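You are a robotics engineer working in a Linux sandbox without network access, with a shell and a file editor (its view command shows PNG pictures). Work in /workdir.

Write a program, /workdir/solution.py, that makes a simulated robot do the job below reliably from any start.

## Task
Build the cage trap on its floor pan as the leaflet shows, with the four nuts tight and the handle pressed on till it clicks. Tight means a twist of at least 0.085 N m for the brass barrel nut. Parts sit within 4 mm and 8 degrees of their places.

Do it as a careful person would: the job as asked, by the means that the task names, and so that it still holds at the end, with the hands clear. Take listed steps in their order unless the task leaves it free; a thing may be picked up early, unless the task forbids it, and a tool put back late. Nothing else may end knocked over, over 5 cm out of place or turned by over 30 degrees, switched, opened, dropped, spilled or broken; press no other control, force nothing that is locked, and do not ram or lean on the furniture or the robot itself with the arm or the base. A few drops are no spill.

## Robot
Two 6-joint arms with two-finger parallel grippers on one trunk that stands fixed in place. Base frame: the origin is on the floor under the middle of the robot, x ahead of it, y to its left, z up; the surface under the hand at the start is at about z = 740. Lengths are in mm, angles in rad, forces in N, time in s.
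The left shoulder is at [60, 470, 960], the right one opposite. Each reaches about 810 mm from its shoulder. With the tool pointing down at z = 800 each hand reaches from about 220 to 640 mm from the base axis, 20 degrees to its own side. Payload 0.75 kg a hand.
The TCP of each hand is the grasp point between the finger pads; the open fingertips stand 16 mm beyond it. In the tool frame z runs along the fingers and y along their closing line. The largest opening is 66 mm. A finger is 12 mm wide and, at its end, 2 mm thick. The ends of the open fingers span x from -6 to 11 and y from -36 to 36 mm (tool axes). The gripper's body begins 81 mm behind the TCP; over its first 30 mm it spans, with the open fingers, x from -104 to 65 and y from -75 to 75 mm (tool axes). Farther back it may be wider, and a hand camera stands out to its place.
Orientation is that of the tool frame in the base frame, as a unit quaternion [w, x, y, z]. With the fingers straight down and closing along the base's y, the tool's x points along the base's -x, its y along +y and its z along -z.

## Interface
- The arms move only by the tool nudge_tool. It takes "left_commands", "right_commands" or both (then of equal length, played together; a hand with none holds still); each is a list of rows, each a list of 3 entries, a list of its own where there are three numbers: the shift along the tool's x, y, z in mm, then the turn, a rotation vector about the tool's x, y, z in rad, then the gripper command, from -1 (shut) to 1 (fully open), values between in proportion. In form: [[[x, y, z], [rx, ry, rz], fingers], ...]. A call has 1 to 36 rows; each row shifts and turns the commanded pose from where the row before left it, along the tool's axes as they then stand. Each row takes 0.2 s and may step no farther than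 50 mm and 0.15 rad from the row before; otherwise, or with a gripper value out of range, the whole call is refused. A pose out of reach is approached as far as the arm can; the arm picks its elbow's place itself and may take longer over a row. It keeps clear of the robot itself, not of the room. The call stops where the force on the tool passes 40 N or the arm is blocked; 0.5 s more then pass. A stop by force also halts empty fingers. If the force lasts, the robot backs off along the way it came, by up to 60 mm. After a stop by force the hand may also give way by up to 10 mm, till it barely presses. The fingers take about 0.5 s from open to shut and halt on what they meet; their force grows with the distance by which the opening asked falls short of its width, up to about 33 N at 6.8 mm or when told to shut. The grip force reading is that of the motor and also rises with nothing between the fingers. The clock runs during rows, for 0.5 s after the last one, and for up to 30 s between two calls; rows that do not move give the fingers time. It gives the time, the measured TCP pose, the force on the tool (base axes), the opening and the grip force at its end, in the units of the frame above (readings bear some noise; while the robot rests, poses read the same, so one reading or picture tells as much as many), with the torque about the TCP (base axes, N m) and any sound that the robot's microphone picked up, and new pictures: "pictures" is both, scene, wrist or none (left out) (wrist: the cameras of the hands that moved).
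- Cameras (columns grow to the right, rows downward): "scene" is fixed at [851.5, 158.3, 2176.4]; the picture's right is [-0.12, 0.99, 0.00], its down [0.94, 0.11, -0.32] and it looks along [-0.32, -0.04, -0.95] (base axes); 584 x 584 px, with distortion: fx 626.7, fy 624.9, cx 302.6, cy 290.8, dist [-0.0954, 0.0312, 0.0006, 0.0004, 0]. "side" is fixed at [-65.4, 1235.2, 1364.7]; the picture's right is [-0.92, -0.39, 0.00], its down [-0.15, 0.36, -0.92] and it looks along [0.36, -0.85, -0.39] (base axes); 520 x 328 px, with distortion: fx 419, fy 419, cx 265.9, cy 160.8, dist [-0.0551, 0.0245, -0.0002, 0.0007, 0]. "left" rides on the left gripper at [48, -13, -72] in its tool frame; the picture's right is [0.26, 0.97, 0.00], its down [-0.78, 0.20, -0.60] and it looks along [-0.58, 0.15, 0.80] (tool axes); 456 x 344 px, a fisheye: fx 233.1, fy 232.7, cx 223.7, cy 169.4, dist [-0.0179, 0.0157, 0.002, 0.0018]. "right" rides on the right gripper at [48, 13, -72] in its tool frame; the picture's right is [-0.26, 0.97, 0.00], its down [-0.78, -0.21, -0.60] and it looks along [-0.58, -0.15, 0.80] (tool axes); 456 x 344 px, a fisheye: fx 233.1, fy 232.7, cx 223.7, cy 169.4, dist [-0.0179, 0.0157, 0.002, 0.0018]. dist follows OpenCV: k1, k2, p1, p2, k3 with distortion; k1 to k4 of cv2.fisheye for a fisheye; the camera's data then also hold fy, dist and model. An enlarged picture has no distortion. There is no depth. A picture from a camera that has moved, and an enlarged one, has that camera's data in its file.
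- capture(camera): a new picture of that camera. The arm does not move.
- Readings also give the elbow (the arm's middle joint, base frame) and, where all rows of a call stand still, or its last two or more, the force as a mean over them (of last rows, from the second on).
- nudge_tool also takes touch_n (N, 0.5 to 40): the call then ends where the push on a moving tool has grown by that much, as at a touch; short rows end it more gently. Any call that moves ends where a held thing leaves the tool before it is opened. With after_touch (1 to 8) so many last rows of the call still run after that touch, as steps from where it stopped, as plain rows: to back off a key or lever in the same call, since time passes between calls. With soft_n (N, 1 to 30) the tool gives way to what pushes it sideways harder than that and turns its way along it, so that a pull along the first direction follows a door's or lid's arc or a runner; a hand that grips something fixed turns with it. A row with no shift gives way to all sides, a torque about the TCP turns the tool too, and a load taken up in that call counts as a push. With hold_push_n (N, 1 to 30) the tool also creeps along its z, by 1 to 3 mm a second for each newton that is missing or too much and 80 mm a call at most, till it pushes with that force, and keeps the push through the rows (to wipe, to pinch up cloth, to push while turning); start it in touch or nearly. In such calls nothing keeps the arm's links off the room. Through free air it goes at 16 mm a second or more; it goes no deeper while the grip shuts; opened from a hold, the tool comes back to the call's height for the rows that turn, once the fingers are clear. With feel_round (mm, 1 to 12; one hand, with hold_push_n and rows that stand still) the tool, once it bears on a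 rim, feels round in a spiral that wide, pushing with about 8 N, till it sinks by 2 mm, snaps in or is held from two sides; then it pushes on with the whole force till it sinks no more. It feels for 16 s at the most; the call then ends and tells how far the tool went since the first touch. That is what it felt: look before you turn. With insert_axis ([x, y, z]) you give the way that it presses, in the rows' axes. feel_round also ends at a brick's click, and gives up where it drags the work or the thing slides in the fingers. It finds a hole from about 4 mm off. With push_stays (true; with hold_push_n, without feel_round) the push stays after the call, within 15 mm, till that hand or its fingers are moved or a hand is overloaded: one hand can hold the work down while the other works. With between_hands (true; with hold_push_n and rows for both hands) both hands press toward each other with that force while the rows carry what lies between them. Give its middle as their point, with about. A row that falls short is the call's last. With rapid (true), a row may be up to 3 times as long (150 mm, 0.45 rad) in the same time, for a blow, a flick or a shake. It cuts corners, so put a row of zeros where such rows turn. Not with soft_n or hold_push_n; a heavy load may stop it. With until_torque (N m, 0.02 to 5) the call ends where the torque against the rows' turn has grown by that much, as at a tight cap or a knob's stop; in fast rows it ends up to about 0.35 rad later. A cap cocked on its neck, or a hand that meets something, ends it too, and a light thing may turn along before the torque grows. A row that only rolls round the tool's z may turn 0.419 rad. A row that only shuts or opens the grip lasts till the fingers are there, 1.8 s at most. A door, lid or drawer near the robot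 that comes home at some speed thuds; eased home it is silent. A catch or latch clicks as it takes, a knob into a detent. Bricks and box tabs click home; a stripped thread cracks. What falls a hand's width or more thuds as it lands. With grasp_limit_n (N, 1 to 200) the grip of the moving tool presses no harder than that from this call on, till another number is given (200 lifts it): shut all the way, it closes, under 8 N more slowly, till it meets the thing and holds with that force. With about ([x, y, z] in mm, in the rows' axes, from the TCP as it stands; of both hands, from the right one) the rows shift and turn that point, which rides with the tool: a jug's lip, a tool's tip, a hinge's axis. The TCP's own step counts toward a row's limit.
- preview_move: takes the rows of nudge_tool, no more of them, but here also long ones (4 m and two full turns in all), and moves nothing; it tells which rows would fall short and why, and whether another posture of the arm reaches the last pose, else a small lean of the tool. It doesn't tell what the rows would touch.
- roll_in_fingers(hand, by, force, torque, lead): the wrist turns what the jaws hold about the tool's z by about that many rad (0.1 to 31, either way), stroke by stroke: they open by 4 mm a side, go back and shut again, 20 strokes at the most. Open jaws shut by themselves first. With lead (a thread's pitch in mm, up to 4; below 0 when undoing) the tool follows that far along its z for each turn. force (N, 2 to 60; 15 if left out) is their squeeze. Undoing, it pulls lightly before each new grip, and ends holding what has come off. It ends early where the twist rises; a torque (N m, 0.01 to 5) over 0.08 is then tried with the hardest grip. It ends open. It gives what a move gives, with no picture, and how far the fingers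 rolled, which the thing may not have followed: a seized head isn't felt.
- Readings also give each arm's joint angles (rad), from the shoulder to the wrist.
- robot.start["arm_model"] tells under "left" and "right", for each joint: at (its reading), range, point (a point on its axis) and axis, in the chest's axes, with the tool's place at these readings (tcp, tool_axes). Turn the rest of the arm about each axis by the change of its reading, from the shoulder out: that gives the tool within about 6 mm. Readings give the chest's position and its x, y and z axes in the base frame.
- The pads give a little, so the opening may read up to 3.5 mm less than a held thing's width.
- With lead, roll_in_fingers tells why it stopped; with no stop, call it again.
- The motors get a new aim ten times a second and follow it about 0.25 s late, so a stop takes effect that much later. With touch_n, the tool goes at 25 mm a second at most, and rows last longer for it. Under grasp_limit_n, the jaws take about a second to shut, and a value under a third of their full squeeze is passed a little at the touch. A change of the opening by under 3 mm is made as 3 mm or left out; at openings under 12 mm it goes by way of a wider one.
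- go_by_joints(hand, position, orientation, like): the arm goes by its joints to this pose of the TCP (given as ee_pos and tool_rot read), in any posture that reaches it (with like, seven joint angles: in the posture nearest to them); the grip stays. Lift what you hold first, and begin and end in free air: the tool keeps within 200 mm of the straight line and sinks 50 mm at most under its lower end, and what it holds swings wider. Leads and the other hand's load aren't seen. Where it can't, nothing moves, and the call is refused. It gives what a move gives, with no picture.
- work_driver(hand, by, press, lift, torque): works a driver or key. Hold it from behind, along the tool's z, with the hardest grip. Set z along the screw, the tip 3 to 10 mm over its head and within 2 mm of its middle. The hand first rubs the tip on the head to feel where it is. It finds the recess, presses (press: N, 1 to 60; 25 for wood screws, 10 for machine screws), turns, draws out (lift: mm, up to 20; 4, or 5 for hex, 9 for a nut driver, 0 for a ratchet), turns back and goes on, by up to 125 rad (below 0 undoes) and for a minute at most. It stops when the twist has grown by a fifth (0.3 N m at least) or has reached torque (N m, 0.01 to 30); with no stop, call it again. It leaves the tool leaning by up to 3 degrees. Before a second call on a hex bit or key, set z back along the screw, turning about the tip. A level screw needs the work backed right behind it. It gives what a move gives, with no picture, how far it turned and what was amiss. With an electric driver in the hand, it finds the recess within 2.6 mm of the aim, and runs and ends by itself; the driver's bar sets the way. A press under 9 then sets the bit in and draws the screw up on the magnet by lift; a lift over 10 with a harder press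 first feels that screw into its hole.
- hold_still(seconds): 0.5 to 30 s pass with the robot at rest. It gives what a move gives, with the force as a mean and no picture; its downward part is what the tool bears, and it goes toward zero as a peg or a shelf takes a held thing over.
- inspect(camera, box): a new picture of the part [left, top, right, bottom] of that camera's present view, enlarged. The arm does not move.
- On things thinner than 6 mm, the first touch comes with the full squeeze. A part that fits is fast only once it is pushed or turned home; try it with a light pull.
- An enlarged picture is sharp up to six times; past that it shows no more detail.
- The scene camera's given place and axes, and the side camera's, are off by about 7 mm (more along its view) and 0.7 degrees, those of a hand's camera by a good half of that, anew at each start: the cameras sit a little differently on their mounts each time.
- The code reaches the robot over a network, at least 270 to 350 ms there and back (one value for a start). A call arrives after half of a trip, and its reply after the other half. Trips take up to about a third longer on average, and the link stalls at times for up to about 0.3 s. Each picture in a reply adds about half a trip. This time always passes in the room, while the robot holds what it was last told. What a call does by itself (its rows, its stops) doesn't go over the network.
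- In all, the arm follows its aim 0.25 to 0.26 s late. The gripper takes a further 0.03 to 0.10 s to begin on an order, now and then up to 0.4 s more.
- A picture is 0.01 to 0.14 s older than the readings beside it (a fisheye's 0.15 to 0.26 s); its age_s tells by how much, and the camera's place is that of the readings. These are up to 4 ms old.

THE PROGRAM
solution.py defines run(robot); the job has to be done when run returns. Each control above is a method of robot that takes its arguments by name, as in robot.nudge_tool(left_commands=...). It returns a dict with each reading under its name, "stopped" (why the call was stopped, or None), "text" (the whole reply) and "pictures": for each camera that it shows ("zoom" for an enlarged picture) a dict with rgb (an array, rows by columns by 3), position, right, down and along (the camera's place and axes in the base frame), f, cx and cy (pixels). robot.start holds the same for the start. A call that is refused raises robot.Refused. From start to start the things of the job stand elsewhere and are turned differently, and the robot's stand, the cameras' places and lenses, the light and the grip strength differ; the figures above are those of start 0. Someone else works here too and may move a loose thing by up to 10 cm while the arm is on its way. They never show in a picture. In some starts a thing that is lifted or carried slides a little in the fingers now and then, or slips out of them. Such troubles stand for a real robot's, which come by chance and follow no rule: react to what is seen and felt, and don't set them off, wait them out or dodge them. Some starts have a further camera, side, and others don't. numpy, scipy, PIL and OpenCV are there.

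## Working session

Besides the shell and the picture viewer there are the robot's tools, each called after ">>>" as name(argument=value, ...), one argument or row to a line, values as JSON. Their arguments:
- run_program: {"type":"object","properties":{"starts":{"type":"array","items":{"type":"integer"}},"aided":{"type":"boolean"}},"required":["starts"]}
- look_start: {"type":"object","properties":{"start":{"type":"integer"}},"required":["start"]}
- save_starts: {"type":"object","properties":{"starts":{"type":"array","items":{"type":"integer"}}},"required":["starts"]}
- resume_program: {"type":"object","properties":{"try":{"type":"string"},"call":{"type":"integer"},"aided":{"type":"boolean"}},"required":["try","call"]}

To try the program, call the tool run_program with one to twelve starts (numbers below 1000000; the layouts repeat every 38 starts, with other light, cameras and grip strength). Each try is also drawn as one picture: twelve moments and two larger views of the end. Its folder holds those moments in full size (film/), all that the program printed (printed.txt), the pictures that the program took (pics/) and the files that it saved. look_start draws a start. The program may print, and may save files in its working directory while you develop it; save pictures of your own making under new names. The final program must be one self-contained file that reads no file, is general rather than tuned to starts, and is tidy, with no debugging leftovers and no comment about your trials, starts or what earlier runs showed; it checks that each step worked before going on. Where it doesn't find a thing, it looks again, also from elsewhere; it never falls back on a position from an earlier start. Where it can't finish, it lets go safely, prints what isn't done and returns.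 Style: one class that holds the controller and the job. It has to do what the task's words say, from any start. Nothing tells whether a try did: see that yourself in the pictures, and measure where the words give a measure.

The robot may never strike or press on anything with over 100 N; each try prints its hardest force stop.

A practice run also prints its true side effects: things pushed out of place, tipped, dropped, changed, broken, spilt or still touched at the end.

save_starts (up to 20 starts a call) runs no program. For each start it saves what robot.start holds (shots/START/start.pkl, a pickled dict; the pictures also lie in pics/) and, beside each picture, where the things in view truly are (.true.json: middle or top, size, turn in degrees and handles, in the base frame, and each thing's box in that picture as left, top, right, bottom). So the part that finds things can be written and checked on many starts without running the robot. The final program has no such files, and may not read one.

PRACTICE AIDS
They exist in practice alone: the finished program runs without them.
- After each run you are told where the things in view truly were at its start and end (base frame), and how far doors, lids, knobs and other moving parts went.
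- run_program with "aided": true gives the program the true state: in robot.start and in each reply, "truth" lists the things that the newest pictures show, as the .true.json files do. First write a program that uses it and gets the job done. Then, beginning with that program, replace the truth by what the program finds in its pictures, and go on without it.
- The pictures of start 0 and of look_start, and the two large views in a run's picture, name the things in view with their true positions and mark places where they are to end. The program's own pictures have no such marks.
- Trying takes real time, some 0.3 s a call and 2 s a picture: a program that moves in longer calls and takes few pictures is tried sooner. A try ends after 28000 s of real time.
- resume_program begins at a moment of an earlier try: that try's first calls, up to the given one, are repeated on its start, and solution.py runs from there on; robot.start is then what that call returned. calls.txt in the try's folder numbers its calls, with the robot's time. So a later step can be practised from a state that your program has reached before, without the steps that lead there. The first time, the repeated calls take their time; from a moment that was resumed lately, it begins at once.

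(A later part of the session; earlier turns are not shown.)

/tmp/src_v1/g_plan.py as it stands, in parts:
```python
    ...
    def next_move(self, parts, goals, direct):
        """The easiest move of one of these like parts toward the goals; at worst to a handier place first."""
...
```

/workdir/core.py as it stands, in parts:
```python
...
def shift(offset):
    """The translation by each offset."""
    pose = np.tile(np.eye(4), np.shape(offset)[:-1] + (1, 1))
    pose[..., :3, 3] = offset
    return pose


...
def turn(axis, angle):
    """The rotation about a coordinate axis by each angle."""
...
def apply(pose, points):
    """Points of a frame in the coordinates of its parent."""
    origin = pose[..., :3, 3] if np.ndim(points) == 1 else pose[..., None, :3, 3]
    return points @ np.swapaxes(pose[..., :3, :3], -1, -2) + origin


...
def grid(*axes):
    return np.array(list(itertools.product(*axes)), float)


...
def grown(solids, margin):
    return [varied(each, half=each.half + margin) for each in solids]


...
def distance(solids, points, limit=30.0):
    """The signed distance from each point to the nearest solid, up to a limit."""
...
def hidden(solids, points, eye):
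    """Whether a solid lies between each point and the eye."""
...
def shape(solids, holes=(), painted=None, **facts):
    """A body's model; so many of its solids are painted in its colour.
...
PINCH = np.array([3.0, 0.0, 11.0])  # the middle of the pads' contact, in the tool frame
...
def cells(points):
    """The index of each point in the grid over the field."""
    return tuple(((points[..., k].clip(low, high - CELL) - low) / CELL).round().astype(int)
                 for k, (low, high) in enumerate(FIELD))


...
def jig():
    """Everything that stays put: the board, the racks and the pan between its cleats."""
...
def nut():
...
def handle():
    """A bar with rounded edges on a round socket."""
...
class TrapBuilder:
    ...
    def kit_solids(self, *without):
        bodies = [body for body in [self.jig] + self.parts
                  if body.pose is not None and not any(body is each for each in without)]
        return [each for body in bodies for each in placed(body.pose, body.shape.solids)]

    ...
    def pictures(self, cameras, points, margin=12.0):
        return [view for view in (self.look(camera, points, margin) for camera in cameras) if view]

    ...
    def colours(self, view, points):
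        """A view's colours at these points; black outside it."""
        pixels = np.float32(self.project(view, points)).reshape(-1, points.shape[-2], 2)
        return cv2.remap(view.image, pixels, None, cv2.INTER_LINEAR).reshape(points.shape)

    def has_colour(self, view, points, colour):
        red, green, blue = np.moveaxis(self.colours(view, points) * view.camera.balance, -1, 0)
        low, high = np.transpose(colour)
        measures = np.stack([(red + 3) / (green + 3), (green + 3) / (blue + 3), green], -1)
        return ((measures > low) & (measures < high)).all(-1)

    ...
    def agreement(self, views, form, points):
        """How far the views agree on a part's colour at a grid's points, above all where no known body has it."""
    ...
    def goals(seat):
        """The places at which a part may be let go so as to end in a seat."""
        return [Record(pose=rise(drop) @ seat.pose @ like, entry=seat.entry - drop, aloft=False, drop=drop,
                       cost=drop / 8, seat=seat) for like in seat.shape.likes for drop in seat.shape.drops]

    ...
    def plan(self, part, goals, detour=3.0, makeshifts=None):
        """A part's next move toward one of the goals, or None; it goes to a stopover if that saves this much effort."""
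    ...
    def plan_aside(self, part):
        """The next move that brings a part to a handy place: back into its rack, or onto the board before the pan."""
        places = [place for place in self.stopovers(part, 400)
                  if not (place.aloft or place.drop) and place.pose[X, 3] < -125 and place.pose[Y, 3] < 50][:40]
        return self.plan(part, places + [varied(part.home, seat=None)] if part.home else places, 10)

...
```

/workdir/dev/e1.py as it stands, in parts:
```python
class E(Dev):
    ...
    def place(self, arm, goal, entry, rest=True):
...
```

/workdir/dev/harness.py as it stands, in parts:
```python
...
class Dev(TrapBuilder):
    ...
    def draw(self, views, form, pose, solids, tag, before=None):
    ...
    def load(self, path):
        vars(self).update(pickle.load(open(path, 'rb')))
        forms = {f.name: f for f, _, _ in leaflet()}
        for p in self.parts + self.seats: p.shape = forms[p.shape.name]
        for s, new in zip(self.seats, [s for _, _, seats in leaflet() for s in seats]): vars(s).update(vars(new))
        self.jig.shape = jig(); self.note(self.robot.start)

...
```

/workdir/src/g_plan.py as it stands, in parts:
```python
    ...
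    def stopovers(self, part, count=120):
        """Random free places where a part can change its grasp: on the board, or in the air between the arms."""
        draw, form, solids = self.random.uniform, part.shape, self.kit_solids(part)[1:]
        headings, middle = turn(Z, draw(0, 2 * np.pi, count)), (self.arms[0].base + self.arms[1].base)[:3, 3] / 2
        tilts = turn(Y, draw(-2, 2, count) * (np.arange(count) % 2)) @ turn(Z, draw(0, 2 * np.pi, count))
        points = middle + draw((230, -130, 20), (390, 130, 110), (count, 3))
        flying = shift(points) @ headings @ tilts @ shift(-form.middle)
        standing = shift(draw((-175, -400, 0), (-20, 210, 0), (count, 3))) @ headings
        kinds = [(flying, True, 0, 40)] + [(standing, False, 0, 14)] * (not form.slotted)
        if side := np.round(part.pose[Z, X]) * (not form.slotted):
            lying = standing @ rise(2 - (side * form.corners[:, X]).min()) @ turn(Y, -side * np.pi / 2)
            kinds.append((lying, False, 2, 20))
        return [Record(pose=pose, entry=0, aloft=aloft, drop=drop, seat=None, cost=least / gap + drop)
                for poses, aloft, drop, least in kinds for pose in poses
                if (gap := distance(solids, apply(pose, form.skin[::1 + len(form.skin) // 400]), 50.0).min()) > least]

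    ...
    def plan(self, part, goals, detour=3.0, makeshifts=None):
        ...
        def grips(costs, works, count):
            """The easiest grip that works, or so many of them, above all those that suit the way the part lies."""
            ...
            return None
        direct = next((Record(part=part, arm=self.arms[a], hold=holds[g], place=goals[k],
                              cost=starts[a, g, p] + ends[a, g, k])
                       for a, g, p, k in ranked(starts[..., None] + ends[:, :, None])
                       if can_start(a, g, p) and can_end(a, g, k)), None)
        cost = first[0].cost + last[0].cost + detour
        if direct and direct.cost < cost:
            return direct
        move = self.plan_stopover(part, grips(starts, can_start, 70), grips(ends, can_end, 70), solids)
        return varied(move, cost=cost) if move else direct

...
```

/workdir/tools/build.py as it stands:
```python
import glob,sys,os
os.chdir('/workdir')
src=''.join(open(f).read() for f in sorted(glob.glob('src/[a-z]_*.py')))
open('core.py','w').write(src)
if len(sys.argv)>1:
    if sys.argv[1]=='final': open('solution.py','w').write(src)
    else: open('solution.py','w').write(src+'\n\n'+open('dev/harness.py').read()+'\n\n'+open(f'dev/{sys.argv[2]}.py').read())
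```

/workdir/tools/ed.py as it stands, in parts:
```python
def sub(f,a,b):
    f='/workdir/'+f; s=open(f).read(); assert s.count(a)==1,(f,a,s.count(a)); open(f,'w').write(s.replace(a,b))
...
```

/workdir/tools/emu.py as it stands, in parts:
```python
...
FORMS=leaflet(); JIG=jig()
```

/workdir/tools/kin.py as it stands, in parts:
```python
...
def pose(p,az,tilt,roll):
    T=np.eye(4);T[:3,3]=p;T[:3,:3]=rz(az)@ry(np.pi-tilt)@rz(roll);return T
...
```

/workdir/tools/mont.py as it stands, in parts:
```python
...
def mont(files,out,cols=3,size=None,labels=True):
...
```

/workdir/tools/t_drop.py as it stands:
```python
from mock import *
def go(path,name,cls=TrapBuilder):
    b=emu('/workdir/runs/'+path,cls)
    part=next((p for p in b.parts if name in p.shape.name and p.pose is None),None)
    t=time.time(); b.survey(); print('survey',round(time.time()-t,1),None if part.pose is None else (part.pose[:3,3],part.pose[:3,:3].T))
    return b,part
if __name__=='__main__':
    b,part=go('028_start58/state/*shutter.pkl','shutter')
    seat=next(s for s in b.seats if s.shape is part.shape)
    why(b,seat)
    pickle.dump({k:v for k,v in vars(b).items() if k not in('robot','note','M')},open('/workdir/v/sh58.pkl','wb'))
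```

```bash
cd /workdir/tools && sed -n 57,73p ../runs/028_start58/log.txt | cut -c1-220; cat > t_sh.py <<'E'
from mock import *
class C(TrapBuilder):
    def plan_stopover(self,part,firsts,seconds,solids):
        t=time.time(); self.np=0; m=super().plan_stopover(part,firsts,seconds,solids)
        print(' stopover',len(firsts),len(seconds),'passes tried',self.np,bool(m),round(time.time()-t,1),set(g.arm.name for g in firsts),set(g.arm.name for g in seconds)); return m
    def can_pass(self,*a): self.np+=1; return super().can_pass(*a)
def ld(p):
    b=load(p,C); forms={f.name:f for f,_,_ in FORMS}
    for q in b.parts+b.seats: q.shape=forms[q.shape.name]
    return b
if __name__=='__main__':
    b=ld('/workdir/v/sh58.pkl')
    part=next(p for p in b.parts if p.shape.name=='shutter'); seat=next(s for s in b.seats if s.shape is part.shape)
    for k in range(2):
        for f in (lambda:b.plan_aside(part), lambda:b.plan(part,b.goals(seat))):
            m=f(); print(m and (m.arm.name,m.hold.width,m.place.pose[:3,3],apply(m.next_hold.pose,PINCH)))
E
OMP_NUM_THREADS=1 timeout 500 python3 t_sh.py; tail -30 ../runs/027_start33/log.txt | cut -c1-200; ls ../runs/027_start33/state
```

```text
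[89 t163 w292] SOUND None thud
[91 t165 w295] let go 0.0 [-73.01  54.02 180.82]
[91 t165 w295] RECOVER NoneType: None
[95 t173 w301]     l traverse<travel<park<drop 12 at [-159.5  532.4  248.3] miss [ 0.7 -0.6 -0.7 -2.3 -1.8 -0.2] F [2.5 0.7 0.9] [-0.01 -0.08  0.03] o 65.9
[127 t173 w358] saved drop_shutter
[130 t173 w364] observe confirm shutter False match 0.31 0.31 0.32 0.31 606 step [0. 0. 0. 0. 0. 0.] at [-105.   242.3   67.6] true [-121.  -60.    6.]
[134 t191 w374] register left True match 0.73 2339 step [0.09 0.05 0.26 0.28 0.18 0.42] moved [-0.06 -0.02 -0.15 -0.17 -0.1  -0.15]
[137 t191 w380] register right True match 0.71 2069 step [-0.17 -0.31 -0.28 -1.31  0.45  0.51] moved [ 0.12  0.08  0.14  0.54  0.02 -0.28]
[140 t191 w387] register scene True match 0.79 3005 step [ 0.55 -0.22 -0.08  0.11  0.39 -0.61] moved [-0.39  0.17  0.06 -0.1  -0.29  0.37]
[144 t200 w404]   part bait cup (array([-190.43,  318.89,    0.08]), array([ 0.01, -0.  ,  1.  ]))
[144 t200 w404]   part nut (array([-212.17, -416.  ,  -13.23]), array([-1.  ,  0.09,  0.03]))
[144 t200 w404]   part nut (array([-124.43, -268.46,   -0.68]), array([-0., -0.,  1.]))
[144 t200 w404]   part nut (array([-137.62, -395.01,   -0.71]), array([-0.,  0.,  1.]))
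[144 t200 w404]   part nut (array([-172.51, -272.56,   -0.52]), array([ 0., -0.,  1.]))
[144 t200 w404]   part handle (array([-195.73, -219.83,   -0.5 ]), array([-0.,  0.,  1.]))
[144 t200 w404]   part lever (array([-183.24,  -30.62,   -0.41]), array([0., 0., 1.]))
[144 t200 w404] found [-99.23   3.14   7.7 ] [ 0.08  1.   -0.03] true [-121.  -60.    6.] [-121.29  -60.62    5.62]
 stopover 8 70 passes tried 408 False 2.1 {'right'} {'left'}
None
 stopover 8 70 passes tried 0 False 0.1 {'right'} {'right', 'left'}
[924 t1840 w3236] RECOVER RuntimeError: there is no way to bring the shutter to its place
[927 t1873 w3284] RECOVER RuntimeError: there is no way to bring the shutter to its place
[930 t1904 w3343] RECOVER RuntimeError: there is no way to bring the shutter to its place
[933 t1937 w3397] RECOVER RuntimeError: there is no way to bring the shutter to its place
[936 t1970 w3449] RECOVER RuntimeError: there is no way to bring the shutter to its place
[939 t2002 w3502] RECOVER RuntimeError: there is no way to bring the shutter to its place
[942 t2034 w3549] RECOVER RuntimeError: there is no way to bring the shutter to its place
[945 t2066 w3597] RECOVER RuntimeError: there is no way to bring the shutter to its place
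[948 t2099 w3645] RECOVER RuntimeError: there is no way to bring the shutter to its place
[951 t2132 w3699] RECOVER RuntimeError: there is no way to bring the shutter to its place
[954 t2164 w3751] RECOVER RuntimeError: there is no way to bring the shutter to its place
[957 t2197 w3796] RECOVER RuntimeError: there is no way to bring the shutter to its place
[960 t2225 w3844] RECOVER RuntimeError: there is no way to bring the shutter to its place
[963 t2256 w3900] RECOVER RuntimeError: there is no way to bring the shutter to its place
[965 t2288 w3920] Traceback (most recent call last):
  File "solution.py", line 2143, in run
    b.build()
    ~~~~~~~^^
  File "solution.py", line 1995, in build
    self.assemble()
    ~~~~~~~~~~~~~^^
  File "solution.py", line 1974, in assemble
    self.advance(seat)
    ~~~~~~~~~~~~^^^^^^
  File "solution.py", line 2131, in advance
    if time.time() - T0 > 5400 or sum(s.failures for s in self.seats) > 16: raise ValueError('dev limit')
                                                                            ^^^^^^^^^^^^^^^^^^^^^^^^^^^^^
ValueError: dev limit

[965 t2288 w3920] END
0098_treadle.pkl
0142_cup.pkl
0165_guard.pkl
0215_post.pkl
0246_post.pkl
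0279_post.pkl
0317_post.pkl
0362_panel.pkl
0390_panel.pkl
0418_panel.pkl
0458_roof.pkl
0563_nut.pkl
0664_nut.pkl
0735_nut.pkl
0814_nut.pkl
0849_handle.pkl
0879_lever.pklTraceback (most recent call last):
  File "/workdir/tools/t_sh.py", line 16, in <module>
    m=f(); print(m and (m.arm.name,m.hold.width,m.place.pose[:3,3],apply(m.next_hold.pose,PINCH)))
                                                                         ^^^^^^^^^^^
AttributeError: 'types.SimpleNamespace' object has no attribute 'next_hold'
```

```bash
cd /workdir && grep -h "PLAN" runs/027_start*/log.txt | head -5 | cut -c1-220; for d in runs/027_start*; do echo -n "$d: "; grep "PLAN" $d/log.txt | grep -i " air" | awk '{printf "%s%s ", $5,$6}'; echo; done; cat dev/harness.py
```

```text
[77 t135 w234] PLAN treadle right pinch [ 0. 41. 18.] z [-0.    0.61 -0.79] ->  [ 0.  -7.5  3. ] [-0.    0.61 -0.79] q [0.6  1.08 0.83 0.71 0.97 1.88] drop 0 cost 4.72 room 0 cpu 0.57
[98 t178 w281] PLAN bait cup right pinch [ 0.  0. 19.] z [ 0.61 -0.   -0.79] ->  [ 0. 82.  3.] [ 0.3   0.53 -0.79] q [0.76 1.04 0.91 0.35 0.62 2.69] drop 0 cost 1.43 room 0 cpu 0.28
[123 t226 w346] PLAN bait guard left pinch [23.65  0.   46.  ] z [-0.38  0.   -0.92] ->  [ 0. 52.  3.] [ 0.38 -0.   -0.92] q [-0.94  1.    0.82  0.39  1.07  2.1 ] drop 0 cost 1.48 room 0 cpu 0.06
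[147 t268 w413] PLAN handle right pinch [ -2.2  -29.49  22.5 ] z [ 0.75  0.03 -0.66] -> air [-224.1     2.33  266.12] [ 0.03  0.16 -0.99] q [ 1.    0.47  0.89  0.11  1.67 -1.67] drop 0 cost 14.92 room 0.0 cpu 7.35
[165 t316 w467] PLAN handle left pinch [-0.   -0.24 21.24] z [-0.44 -0.86 -0.27] ->  [-160.41   -1.07    0.  ] [-0.05 -0.12 -0.99] q [-1.03  1.02  0.83 -0.07  1.18  0.95] drop 0 cost 0.94 room -1 cpu 0.28
runs/027_start10: handleright longpanel leverleft shutterleft 
runs/027_start2: baitguard longpanel longpanel handleright handleleft shutterleft 
runs/027_start20: shutterleft 
runs/027_start28: longpanel shutterleft 
runs/027_start31: shutterleft 
runs/027_start33: longpanel shutterleft 
runs/027_start4: roofright roofleft 
runs/027_start5: longpanel shutterleft 
import os, pickle, time, traceback, sys
np.set_printoptions(precision=2, suppress=True, linewidth=200)
START = int(os.getcwd().rsplit('start', 1)[1].split('_')[0]) if 'start' in os.getcwd() else -1


class Proxy:
    def __init__(self, robot):
        self._r = robot; self.start = robot.start; self.Refused = robot.Refused; self.n = 0; self.t = 0; self.truth = robot.start.get('truth')
        self.f = open('replies.txt', 'w')

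    def __getattr__(self, k):
        def call(**kw):
            r = getattr(self._r, k)(**kw); self.n += 1; self.t = r.get('t', self.t)
            if r.get('truth'): self.truth = r['truth']
            extra = [l for l in r['text'].split('\n') if l and not l.startswith(('left_', 'right_', 't:', 'chest', 'truth'))]
            self.f.write(f"{self.n} {k} t={self.t} {' | '.join(extra)[:600]}\n"); self.f.flush()
            if k != 'inspect' and (r['stopped'] or r.get('heard')): log('SOUND', r['stopped'], r.get('heard'))
            return r
        return call


OBS = open('obs.pkl', 'wb'); MOV = open('mov.pkl', 'wb'); LOG = open('log.txt', 'w'); T0 = time.time(); PX = None
def log(*a):
    print(f"[{PX.n if PX else 0} t{PX.t if PX else 0:.0f} w{time.time()-T0:.0f}]", *[round(float(x), 2) if isinstance(x, (float, np.floating)) else x for x in a], file=LOG, flush=True)


class Dev(TrapBuilder):
    shot = 0

    def __init__(self, robot):
        global PX
        PX = Proxy(robot)
        super().__init__(PX)

    def draw(self, views, form, pose, solids, tag, before=None):
        ims = []
        state = self.random.bit_generator.state
        for v in views:
            im = np.ascontiguousarray(v.image[:, :, ::-1].astype(np.uint8))
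            if form is not None:
                for p, col in ((before, (255, 255, 0)), (pose, (0, 0, 255))):
                    if p is not None:
                        for u, w in self.outline(v, form, p, solids).pixels: cv2.circle(im, (int(u * 16), int(w * 16)), 10, col, -1, cv2.LINE_AA, 4)
            cv2.putText(im, f'{PX.n} {tag} {v.camera.name}', (3, 12), 0, .45, (0, 255, 255), 1)
            ims.append(cv2.resize(im, (456 * im.shape[1] // im.shape[0], 456), interpolation=cv2.INTER_AREA))
        self.random.bit_generator.state = state
        os.makedirs('dbg', exist_ok=True); Dev.shot += 1
        if ims: cv2.imwrite(f'dbg/{PX.n:04d}_{Dev.shot:03d}_{tag.split()[0]}.jpg', np.hstack(ims), [1, 88])

    def register(self, views):
        p0 = views[0].pose; ok = super().register(views); f = self.lastfit
        log('register', views[0].camera.name, ok, 'match', f.match, f.count, 'step', f.step * [1, 1, 1, 1e3, 1e3, 1e3], 'moved', between(p0, views[0].pose) * [1, 1, 1, 1e3, 1e3, 1e3])
        self.draw(views, self.jig.shape, np.eye(4), self.kit_solids(self.jig), 'reg %.2f' % f.match)
        return ok

    def save(self, tag):
        d = {k: v for k, v in vars(self).items() if k not in ('robot', 'lastfit', 'fitlog', 'lastviews')}
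        d['reply'] = {k: v for k, v in self.reply.items() if k != 'pictures'}
        os.makedirs('state', exist_ok=True); pickle.dump(d, open(f'state/{PX.n:04d}_{tag}.pkl', 'wb')); log('saved', tag)

    def load(self, path):
        vars(self).update(pickle.load(open(path, 'rb')))
        forms = {f.name: f for f, _, _ in leaflet()}
        for p in self.parts + self.seats: p.shape = forms[p.shape.name]
        for s, new in zip(self.seats, [s for _, _, seats in leaflet() for s in seats]): vars(s).update(vars(new))
        self.jig.shape = jig(); self.note(self.robot.start)

    def true(self, part):
        """True centre (kit frame) of the nearest like thing."""
        if not PX.truth: return None
        if not hasattr(self, 'origin'):
            o = shift([60, 470, 960])[:3, 3] - self.arms[0].base[:3, 3]
            self.origin = np.r_[np.round((o[:2] - [470, 60]) / 50) * 50 + [470, 60], 758]
        c = [np.array(t.get('centre', t.get('top'))) - self.origin for t in PX.truth if part.shape.name.split()[-1] in t['name']]
        m = apply(part.pose, part.shape.middle)
        return min(c, key=lambda v: norm(v - m)) if c else None

    def force(self, arm):
        return np.array(self.reply[arm.name + '_ft_force']), np.array(self.reply[arm.name + '_wrist_torque'])

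    def pictures(self, *a, **k):
        self.lastviews = super().pictures(*a, **k); return self.lastviews

    fitlog = []

    def align(self, *a, **k):
        self.lastfit = super().align(*a, **k); self.fitlog = self.fitlog[-3:] + [self.lastfit]; return self.lastfit

    def observe(self, part, cameras, *a):
        p0 = part.pose; ok = super().observe(part, cameras, *a); who = sys._getframe(1).f_code.co_name; ms = ' '.join('%.2f' % f.match for f in self.fitlog)
        log('observe', who, part.shape.name, ok, 'match', ms, self.lastfit.count, 'step', (between(p0 @ shift(part.shape.middle), part.pose @ shift(part.shape.middle)) * MM).round(1),
            'at', apply(part.pose, part.shape.middle).round(1), 'true', self.true(part))
        self.draw(self.lastviews, part.shape, part.pose, self.kit_solids(part), f'{who} {part.shape.name} {ms}')
        views = [varied(v, image=cv2.imencode('.jpg', v.image.astype(np.uint8), [1, 96])[1], maps={}, camera=v.camera.name) for v in self.lastviews]
        pickle.dump(dict(n=PX.n, who=who, name=part.shape.name, before=p0, after=part.pose, ok=ok, args=a, views=views, solids=self.kit_solids(part), true=self.true(part)), OBS); OBS.flush()
        return ok

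    def survey(self):
        super().survey()
        for p in self.parts:
            if not p.home: log('  part', p.shape.name, None if p.pose is None else (p.pose[:3, 3], p.pose[:3, 2]))

    def next_move(self, seat):
        t = time.process_time(); m = super().next_move(seat)
        log('PLAN', m.part.shape.name, m.arm.name, 'pinch', apply(m.hold.pose, PINCH), 'z', (m.part.pose @ m.hold.pose)[:3, 2], '->', 'air' if m.place.aloft else '', m.place.pose[:3, 3],
            (m.place.pose @ m.hold.pose)[:3, 2], 'q', self.solve(m.arm, m.place.pose @ m.hold.pose), 'drop', m.place.drop, 'cost', m.cost, 'room', m.hold.room, 'cpu', time.process_time() - t)
        return m

    def follow(self, arm, postures, *a, **k):
        q0, c0 = arm.joints, arm.command; super().follow(arm, postures, *a, **k)
        pickle.dump(dict(n=PX.n, arm=arm.name, q0=q0, c0=c0, postures=postures, q=arm.joints, c=arm.command, k=k, mass=arm.held.shape.mass if arm.held else 0, x=arm.miss.copy(), who=sys._getframe(1).f_code.co_name), MOV); MOV.flush()
        who = '<'.join(f.name for f in traceback.extract_stack()[-2:-6:-1] if f.name not in ('advance', 'assemble', 'carry', 'run', 'build'))
        P = shift(PINCH); miss = between(self.tool(arm, postures[-1]) @ P, self.tool(arm) @ P) * MM
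        log('   ', arm.name[0], who, len(postures), 'at', apply(self.tool(arm), PINCH).round(1), 'miss', miss.round(1), 'F', *self.force(arm), 'o', arm.opening,
            *(('part', arm.held.pose[:3, 3].round(1)) if arm.held else ()))

    def shut(self, arm, *a, **k):
        try: super().shut(arm, *a, **k)
        finally: log('shut', arm.name, a, arm.opening, self.reply[arm.name + '_finger_force'], 'F', *self.force(arm))

    def recover(self, *a):
        log('RECOVER', traceback.format_exc().split('\n')[-2]); super().recover(*a)

    def advance(self, seat):
        if time.time() - T0 > 5400 or sum(s.failures for s in self.seats) > 16: raise ValueError('dev limit')
        if not seat.moves and not seat.failures: log('=====', seat.shape.name, seat.pose[:3, 3])
        super().advance(seat)
        if seat.done: self.save(seat.shape.name.split()[-1])


MM = np.array([1, 1, 1, 1e3, 1e3, 1e3])
```

```bash
cd /workdir && cat tools/ed.py && python3 - <<'E'
import sys; sys.path.insert(0,'tools')
from ed import *
sub('src/g_plan.py','''        move = self.plan_stopover(part, grips(starts, can_start, 70), grips(ends, can_end, 70), solids)
''','''        seconds = grips(ends, can_end, 70)
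        if form.slotted and not (holder or part.entry):  # for a fallen panel, any firm grasp is a step forward
            seconds += [Record(arm=arm, hold=hold, cost=6) for arm in self.arms for hold in holds[::3] if not hold.cost]
        move = self.plan_stopover(part, grips(starts, can_start, 70), seconds, solids)
''')
sub('src/g_plan.py','''        """Random free places where a part can change its grasp: on the board, or in the air between the arms."""
''','''        """Random free places where a part can change its grasp: on the board, or in the air, best over the board."""
''')
sub('src/g_plan.py','''draw((230, -130, 20), (390, 130, 110), (count, 3))''','''draw((250, -130, -40), (420, 130, 100), (count, 3))''')
sub('src/g_plan.py','''        return [Record(pose=pose, entry=0, aloft=aloft, drop=drop, seat=None, cost=least / gap + drop)
''','''        return [Record(pose=pose, entry=0, aloft=aloft, drop=drop, seat=None,
                       cost=least / gap + drop + aloft * max(-110 - apply(pose, form.middle)[X], 0) / 80)
''')
E
python3 tools/build.py; cd tools; cat > t_flat.py <<'E'
from t_sh import *
rng=np.random.default_rng(1)
b=ld('/workdir/runs/027_start33/state/0879_lever.pkl'); b.jig.shape=JIG
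part=next(p for p in b.parts if p.shape.name=='shutter'); seat=next(s for s in b.seats if s.shape is part.shape)
for k in range(12):
    while True:
        part.pose=shift([rng.uniform(-180,-90),rng.uniform(-150,150),1.6])@turn(Z,rng.uniform(0,7))@turn(X,np.pi/2)@shift(-part.shape.middle); part.entry=0
        if distance(b.kit_solids(part)[1:],apply(part.pose,part.shape.skin)).min()>1: break
    t=time.time()
    try: m=b.next_move(seat)
    except RuntimeError: m=None
    print(apply(part.pose,np.array([0,0,113.])),round(time.time()-t,1),m and (m.arm.name,m.hold.width,m.place.aloft,m.place.pose[:3,3],m.place.aloft and apply(m.next_hold.pose,PINCH)),flush=True)
E
OMP_NUM_THREADS=1 timeout 500 python3 t_flat.py
```

```text
def sub(f,a,b):
    f='/workdir/'+f; s=open(f).read(); assert s.count(a)==1,(f,a,s.count(a)); open(f,'w').write(s.replace(a,b))
def span(f,a,b,new):
    f='/workdir/'+f; s=open(f).read(); assert s.count(a)==1,(f,a); i=s.index(a); j=s.index(b,i) if b else len(s); open(f,'w').write(s[:i]+new+s[j:])
 stopover 10 238 passes tried 637 True 3.4 {'left', 'right'} {'left', 'right'}
[-124.88  -66.59    1.6 ] 15.1 ('left', 40, True, array([-190.13,  118.6 ,  159.41]), array([-28.,   0.,  80.]))
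 stopover 2 238 passes tried 140 False 1.2 {'right'} {'left', 'right'}
[-200.71  -94.71    1.6 ] 1.8 ('right', 40, False, array([   0., -110.,    7.]), False)
 stopover 28 238 passes tried 1500 False 8.1 {'left', 'right'} {'left', 'right'}
[-129.75  -42.45    1.6 ] 18.3 ('right', 40, False, array([   0., -110.,   15.]), False)
 stopover 15 238 passes tried 342 True 1.6 {'left', 'right'} {'left', 'right'}
[-133.02 -141.6     1.6 ] 7.3 ('right', 40, True, array([-89.63, -51.51, 213.91]), array([28.,  0., 80.]))
 stopover 7 238 passes tried 375 True 2.4 {'right', 'left'} {'left', 'right'}
[-179.79   53.95    1.6 ] 2.7 ('right', 40, True, array([-55.31,  17.79, 215.37]), array([28.,  0., 80.]))
 stopover 2 238 passes tried 159 False 1.0 {'right'} {'left', 'right'}
[-176.08 -169.05    1.6 ] 1.4 ('right', 40, False, array([   0., -110.,    7.]), False)
 stopover 7 238 passes tried 16 True 0.2 {'right'} {'left', 'right'}
[-200.   -139.17    1.6 ] 0.5 ('right', 40, True, array([-104.01,  -89.19,  229.34]), array([28.,  0., 80.]))
 stopover 23 238 passes tried 1500 False 6.9 {'left', 'right'} {'left', 'right'}
[-128.87  -10.05    1.6 ] 19.8 ('right', 40, False, array([   0., -110.,    7.]), False)
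 stopover 6 238 passes tried 816 False 4.1 {'left', 'right'} {'left', 'right'}
[-170.74  -26.6     1.6 ] 4.5 ('right', 40, False, array([   0., -110.,    7.]), False)
 stopover 6 238 passes tried 12 True 0.2 {'right'} {'left', 'right'}
[-210.19  -99.45    1.6 ] 0.7 ('right', 40, True, array([-174.08,   10.99,  163.13]), array([28.,  0., 80.]))
 stopover 19 238 passes tried 1465 False 5.5 {'left', 'right'} {'left', 'right'}
[-122.68   22.88    1.6 ] 20.6 ('right', 40, False, array([   0., -110.,    7.]), False)
 stopover 15 238 passes tried 1054 False 4.2 {'left', 'right'} {'left', 'right'}
[-128.5   -70.65    1.6 ] 18.1 ('right', 40, False, array([   0., -110.,    7.]), False)
```

```bash
cd /workdir/tools && cat > t_drop2.py <<'E'
from t_drop import *
from mont import mont
class B(TrapBuilder):
    def recognise(self,views,form,spot,*a):
        fit=super().recognise(views,form,spot,*a); print('  ',form.name,spot,fit.pose[:3,3],round(fit.match,2),round(fit.score,2),fit.count); return fit
ims=[]
b,p=go('028_start67/state/*nut.pkl','nut',B)
ims+=[cv2.resize(v.image.astype(np.uint8)[:,:,::-1],(300,300)) for v in b.pictures(b.cameras,np.array([[-2,20,9.]]),50)]
b,p=go('028_start61/state/*handle.pkl','handle',B)
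mont(ims,'/workdir/v/a.png',3)
E
OMP_NUM_THREADS=1 timeout 500 python3 t_drop2.py; grep -A14 "===== handle" ../runs/028_start61/log.txt | tail -6 | cut -c1-200; cat mont.py top.py
```

```text
   nut [-162.    106.     16.65] [-149.59  101.31   15.95] 0.05 0.01 254
   nut [-158.    122.     16.65] [-162.76  130.35   16.77] 0.16 0.02 251
   nut [-144.    104.     16.65] [-146.52  101.39   15.91] 0.05 0.01 260
   nut [-126.    104.     16.65] [-136.77  106.66   16.79] 0.05 0.03 255
   nut [-168.    136.     16.65] [-160.14  143.93   15.95] 0.11 0.04 172
   nut [-146.    134.     16.65] [-147.92  143.5    16.6 ] 0.07 0.03 194
   nut [-156.    148.     16.65] [-139.04  144.43   15.66] 0.09 0.04 193
   nut [-128.    134.     16.65] [-122.05  130.41   16.57] 0.16 0.04 184
   nut [-138.    150.     16.65] [-143.13  157.42   34.49] 0.1 0.03 232
   nut [-172.     92.     16.65] [-174.     96.16   14.25] 0.15 0.03 264
survey 11.6 None
   handle [-116.    -58.      8.85] [-118.19  -23.73   23.74] 0.31 0.13 436
   handle [-152.    -26.      8.85] [-132.97  -46.82    0.44] 0.26 0.09 361
   handle [-204.   -298.      3.62] [-184.34 -283.61   24.46] 0.24 0.02 388
   handle [-204.   -262.      8.85] [-208.34 -245.14   -2.34] 0.34 0.02 292
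   handle [-208.   -332.     -9.15] [-210.01 -339.94  -18.  ] 0.36 0.04 281
   handle [ -78.   -454.     -9.15] [-101.96 -416.59   74.46] 0.19 0.04 260
   handle [ -84.   -388.    113.45] [ -76.25 -368.34   89.06] 0.39 0.08 266
   handle [-202.   -226.     21.62] [-185.01 -240.43   19.14] 0.25 0.03 363
   handle [ -84.   -324.    126.22] [-102.66 -353.36  118.21] 0.27 0.05 404
   handle [-204.   -370.     -9.15] [-186.75 -341.64   -8.73] 0.29 0.03 240
survey 68.2 None
[149 t232 w455] SOUND None thud
[151 t234 w458] let go 0.0 [-143.15  -26.61  232.73]
[151 t234 w458] RECOVER NoneType: None
[155 t242 w465]     l traverse<travel<park<drop 14 at [-159.6  534.8  250.2] miss [ 0.6  1.8  1.2  1.5 -3.5  5.7] F [2.9 1.7 0.5] [-0.02 -0.13  0.01] o 65.7
[156 t247 w469]     r traverse<travel<park<drop 13 at [-160.2 -533.3  249.3] miss [ 0.1 -0.3  0.3 -0.5 -0.6  0.8] F [3.  0.7 1. ] [-0.04 -0.05 -0.03] o 66.0
[187 t247 w515] saved drop_handle
import sys,cv2,numpy as np
def mont(files,out,cols=3,size=None,labels=True):
    ims=[cv2.imread(f) if isinstance(f,str) else f for f in files]
    if size: ims=[cv2.resize(i,(size,int(size*i.shape[0]/i.shape[1])),interpolation=cv2.INTER_CUBIC) for i in ims]
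    h=max(i.shape[0] for i in ims); w=max(i.shape[1] for i in ims)
    rows=(len(ims)+cols-1)//cols
    M=np.zeros((rows*h,cols*w,3),np.uint8)
    for k,i in enumerate(ims):
        M[k//cols*h:k//cols*h+i.shape[0],k%cols*w:k%cols*w+i.shape[1]]=i
        if labels and isinstance(files[k],str): cv2.putText(M,files[k].split('/')[-1][:-4],(k%cols*w+4,k//cols*h+14),0,0.45,(0,255,255),1)
    cv2.imwrite(out,M)
if __name__=='__main__':
    mont(sys.argv[4:],sys.argv[1],int(sys.argv[2]),int(sys.argv[3]) or None)
from emu import *
from mont import mont
ims=[]
for s in [int(a) for a in sys.argv[2:]]:
    b=emu(f'/workdir/runs/0*_start{s}/state/*screen.pkl',TrapBuilder)
    pts=grid(np.arange(200,-300,-1.),np.arange(480,-500,-1.),[5]).reshape(500,-1,3)
    c=b.scene; l=apply(inv(b.camera_pose(c)),pts); out=np.zeros(pts.shape,np.uint8)
    for t in b.robot.T['scene']:
        p=np.float32(l[...,:2]/l[...,2:]*t['f']+[t['cx']-.5,t['cy']-.5]); m=((p>1)&(p<582)).all(-1); out[m]=cv2.remap(t['im'],p,None,cv2.INTER_LINEAR)[m]
    im=np.ascontiguousarray(out[:,:,::-1])
    for n,q in pickle.load(open(f'/workdir/v/loose_{s}.pkl','rb')):
        if q is not None: cv2.putText(im,n[0],(int(480-q[1,3])+10,int(200-q[0,3])-8),0,.5,(0,255,255),1)
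    cv2.putText(im,str(s),(5,25),0,.8,(0,255,255),2); ims.append(im)
mont(ims,f'/workdir/v/{sys.argv[1]}.png',2)
```

View /workdir/v/a.png

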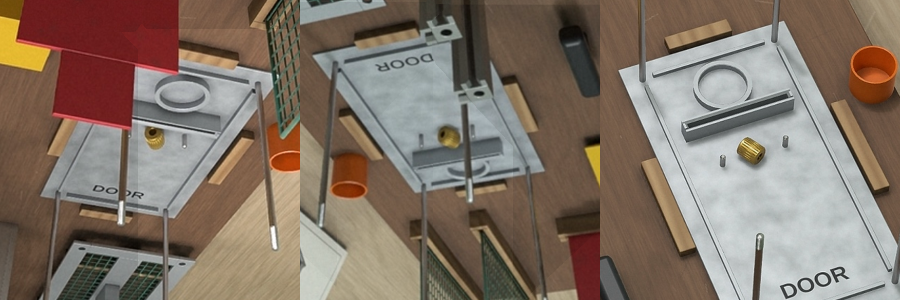

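```bash
cd /workdir/tools && cat > t_drop3.py <<'E'
from t_drop import *
from mont import mont
class B(TrapBuilder):
    def spots(self,views,form,relief):
        s=super().spots(views,form,relief)
        for h in (6,8.6,12):
            c=self.agreement(views,form,relief+[0,0,h]); i,j=cells(np.array([-2,20.,0])); print(h,c[i-4:i+5,j-4:j+5].max())
        P=grid(range(-8,6,2),range(14,28,2),[10])
        for v in views:
            if self.colours(v,P).any(): print(v.camera.name,self.has_colour(v,P,form.colour).mean(),hidden(grown(self.kit_solids(),1),P,v.pose[:3,3]).mean(),np.median(self.colours(v,P)*v.camera.balance,0))
        return []
b,p=go('028_start67/state/*nut.pkl','nut',B)
b=emu('/workdir/runs/028_start61/state/*handle.pkl',B)
ims=[cv2.resize(v.image.astype(np.uint8)[:,:,::-1],(330,330)) for v in b.pictures(b.cameras,np.array([[-130,-40,9.]]),60)]
b=emu('/workdir/runs/028_start62/state/*guard.pkl',B)
ims+=[cv2.resize(v.image.astype(np.uint8)[:,:,::-1],(330,330)) for v in b.pictures(b.cameras,np.array([[-130,80,9.]]),70)]
mont(ims,'/workdir/v/a.png',3)
E
OMP_NUM_THREADS=1 timeout 500 python3 t_drop3.py; grep -v "register\|   part\|    [lr] " ../runs/028_start62/log.txt | sed -n 1,60p | cut -c1-190
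```

```text
6 0.22931144850395835
8.6 0.2444747180534999
12 0.2175207636457643
left 0.7755102040816326 0.0 [149.04 127.94  69.03]
left 0.7959183673469388 0.0 [149.42 127.82  67.6 ]
left 0.8163265306122449 0.0 [151.15 132.86  70.71]
right 0.9795918367346939 0.0 [134.25 109.48  52.91]
right 0.9591836734693877 0.0 [133.99 109.82  53.12]
right 0.9387755102040817 0.0 [134.26 108.74  52.29]
scene 0.40816326530612246 0.0 [24.34 20.47 10.31]
scene 0.7959183673469388 0.0 [156.83 131.76  65.23]
scene 0.8163265306122449 0.0 [154.08 129.84  64.06]
survey 4.1 None
[76 t131 w267] ===== bait guard air
[79 t142 w281] observe <genexpr> bait guard True match 0.64 0.63 0.64 0.63 387 step [-0.6 -0.5  0.4  1.9  2.1 12.5] at [-105.6  314.5   31.4] true [-105.  315.   31.]
[82 t148 w286] shut left (3, 200) 1.7 33.2 F [-1.4  1.7  1. ] [0.02 0.   0.04]
[85 t156 w300] SOUND None thud
[87 t159 w303] let go 0.0 [-142.3   117.74  253.23]
[87 t159 w303] RECOVER NoneType: None
[124 t166 w373] saved drop_guard
[127 t166 w380] observe confirm bait guard True match 0.34 0.41 0.38 0.41 390 step [ -3.3 -11.    1.2 167.2  -8.8  -6.9] at [-108.8  303.6   32.6] true [-161.   53.    7.]
[127 t166 w380] found [-108.62  308.81    2.03] [0.01 0.17 0.99] true [-161.   53.    7.] [-108.85  303.6    32.59]
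[127 t166 w380] PLAN left 3 [-23.65   0.    46.  ] [ 0.39  0.16 -0.91]  [-105.  315.    0.] 1.43 0
[130 t188 w389] observe <genexpr> bait guard True match 0.53 0.53 0.52 0.53 220 step [ -0.9   4.6   0.7 160.8   4.7 -18.5] at [-109.7  308.2   33.3] true [-161.   53.    7.]
[130 t188 w389] RECOVER RuntimeError: the bait guard has shifted
[132 t192 w391] found [-109.52  318.22    3.97] [0.   0.32 0.95] true [-161.   53.    7.] [-109.74  308.18   33.3 ]
[132 t192 w392] PLAN left 3 [-23.65   0.    46.  ] [ 0.71  0.22 -0.67]  [-105.  315.    0.] 2.02 0
[135 t194 w398] observe <genexpr> bait guard True match 0.43 0.42 0.42 0.41 275 step [-0.1 -0.1 -0.1 -6.1 -5.4 16.2] at [-109.9  308.1   33.2] true [-161.   53.    7.]
[140 t203 w407] shut left (3, 200) 12.9 0.1 F [ 1.3 -2.6 -2.3] [ 0.02  0.04 -0.07]
[140 t203 w407] RECOVER RuntimeError: the left hand shut to 0.0 mm instead of 3 mm
[142 t205 w409] found [-109.64  317.92    3.84] [0.01 0.32 0.95] true [-161.   53.    7.] [-109.86  308.06   33.23]
[142 t205 w410] PLAN left 3 [-23.65   0.    46.  ] [ 0.8   0.2  -0.57]  [-105.  315.    0.] 2.12 0
[148 t207 w422] observe observe bait guard True match 0.42 0.43 0.42 0.47 250 step [  0.9  -2.2  -0.7 134.1   0.5   1.3] at [-109.   305.8   32.5] true [-161.   53.    7.]
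[148 t207 w423] observe <genexpr> bait guard True match 0.42 0.43 0.42 0.47 250 step [  0.9  -2.2  -0.7 134.1   0.5   1.3] at [-109.   305.8   32.5] true [-161.   53.    7.]
[153 t219 w431] shut left (3, 200) 12.9 0.2 F [ 1.6 -2.  -2.3] [-0.02  0.01 -0.08]
[153 t219 w431] RECOVER RuntimeError: the left hand shut to 0.0 mm instead of 3 mm
[155 t221 w433] found [-108.77  319.54    4.69] [0.01 0.44 0.9 ] true [-161.   53.    7.] [-108.96  305.84   32.5 ]
[155 t221 w433] PLAN left 3 [-23.65   0.    46.  ] [ 0.8   0.27 -0.54]  [-105.  315.    0.] 2.79 0
[158 t223 w439] observe <genexpr> bait guard True match 0.47 0.47 0.47 0.33 288 step [-0.4 -5.6 -3.  56.8 -1.3 -1. ] at [-109.4  300.3   29.5] true [-161.   53.    7.]
[158 t223 w439] RECOVER RuntimeError: the bait guard has shifted
[160 t226 w442] ===== lever 0
[163 t230 w453] observe <genexpr> lever True match 0.48 0.50 0.48 0.47 321 step [ -0.2   0.    1.  -30.9 -31.9 -23.8] at [-212.   222.5  -12.4] true [-212.  223.  -13.]
[166 t236 w458] shut left (14, 200) 12.9 32.4 F [-2.   1.6  0.7] [0.02 0.02 0.03]
[170 t242 w466] let go 0.0 [-206.36  245.01   19.04]
[170 t242 w466] RECOVER NoneType: None
[206 t249 w518] saved drop_lever
[209 t249 w524] observe confirm lever True match 0.25 0.30 0.32 0.40 388 step [ -1.7 -13.8  -3.5 -12.2  64.7  92.3] at [-213.7  208.7  -15.9] true [-213.  208.  -13.]
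[209 t249 w524] found [-210.08  232.83  -14.51] [1.   0.06 0.01] true [-213.  208.  -13.] [-213.69  208.69  -15.89]
[209 t249 w542] PLAN left 14 [ 4.79  0.   11.47] [ 0.23  0.1  -0.97]  [-166.13   26.77    8.9 ] 12.11 0.0
[212 t281 w559] observe <genexpr> lever True match 0.43 0.45 0.42 0.41 316 step [  1.5  -0.4   2.  -65.6  16.2 -35.1] at [-212.2  208.3  -13.9] true [-213.  208.  -13.]
[212 t281 w559] RECOVER RuntimeError: the lever has shifted
[214 t285 w561] found [-207.7   232.35  -14.19] [ 1.   -0.    0.03] true [-213.  208.  -13.] [-212.16  208.32  -13.92]
[214 t285 w581] PLAN left 14 [ 4.48  0.   12.26] [ 0.25  0.04 -0.97]  [-159.65  -10.8     8.9 ] 11.78 0.0
[217 t297 w594] observe <genexpr> lever True match 0.43 0.42 0.41 0.42 296 step [ 0.  -0.2  0.3  3.5 -1.3  6.4] at [-212.1  208.2  -13.6] true [-213.  208.  -13.]
[220 t303 w600] shut left (14, 200) 12.9 33.1 F [-1.   2.3  1.1] [0.   0.02 0.  ]
[225 t311 w617] observe gauge lever True match 0.39 0.47 0.45 0.35 294 step [  0.6  -1.2   1.3  24.  -74.7  88.1] at [-183.9   -7.8   25. ] true [-184.   -6.   24.]
[225 t311 w617] found [-159.59   -9.39   26.8 ] [1.   0.08 0.01] true [-184.   -6.   24.] [-183.91   -7.78   24.98]
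[225 t311 w627] PLAN left 14 [ 1.82  0.27 11.32] [ 0.05 -0.29 -0.96]  [-169.24   11.54    8.9 ] 10.96 -1
[228 t318 w642] observe gauge lever True match 0.44 0.47 0.49 0.30 332 step [ -0.4   0.8  -1.   13.4 -21.6 -51.8] at [-191.9   15.5   22.9] true [-192.   17.   23.]
[232 t323 w657] observe gauge lever True match 0.45 0.48 0.47 0.33 270 step [-0.1  0.1 -0.1 -1.2 -6.9  6. ] at [-191.6   12.7   11.8] true [-192.   14.   12.]
[236 t330 w681] observe gauge lever True match 0.46 0.47 0.45 0.33 268 step [-0.  -0.  -0.  14.4 -0.1 -2. ] at [-192.1   12.9   12.1] true [-192.   14.   12.]
[241 t338 w709] observe gauge lever True match 0.43 0.48 0.45 0.32 279 step [ 0.   0.3  0.2 16.6 -1.  -1.1] at [-191.9   14.4   12. ] true [-192.   15.   12.]
[248 t349 w743] observe confirm lever True match 0.56 0.64 0.64 0.48 283 step [  -1.9   -3.6   -4.8   47.3 -176.6  -73.8] at [-195.4   11.1    2.1] true [-195.   12.    3.]
[248 t349 w743] found [-171.8     6.04    6.13] [0.98 0.18 0.02] true [-195.   12.    3.] [-195.38   11.07    2.09]
[248 t349 w754] PLAN right 14 [ 2.8  -0.   11.47] [ 0.19 -0.08 -0.98]  [-146.94 -184.13    8.9 ] 11.83 0.0
[252 t368 w774] observe <genexpr> lever True match 0.50 0.59 0.61 0.50 152 step [ -0.    0.3  -1.7   2.7 -85.5  -2.5] at [-195.4   11.3    0.4] true [-195.   12.    3.]
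[260 t379 w798] shut right (14, 200) 12.9 33.0 F [-1.1  0.   9.1] [-0.04  0.05 -0.04]
[265 t388 w816] observe gauge lever True match 0.35 0.44 0.42 0.32 326 step [  2.   -0.8   1.7 -48.5  56.7  25.9] at [-169.2 -192.4   26.7] true [-170. -192.   27.]
[270 t395 w830] observe confirm lever True match 0.53 0.54 0.53 0.52 200 step [  -2.1   -3.4   -3.6   36.5 -128.1   14.3] at [-172.3 -195.2    3.3] true [-173. -194.    5.]
[270 t395 w830] found [-149.33 -187.31    6.58] [ 0.99  0.12 -0.05] true [-173. -194.    5.] [-172.25 -195.16    3.34]
[270 t395 w842] PLAN right 14 [ 3.09  0.   12.17] [ 0.21 -0.07 -0.98]  [-138.69 -155.49    8.9 ] 12.0 0.0
[273 t410 w856] observe <genexpr> lever True match 0.61 0.67 0.66 0.65 113 step [ -0.2  -0.8   0.1 -40.6 -17.1 -38.2] at [-172.4 -195.9    3.4] true [-173. -194.    5.]
[276 t416 w860] shut right (14, 200) 12.9 32.8 F [-1.8 -0.9  0.8] [-0.02  0.06 -0.03]
```

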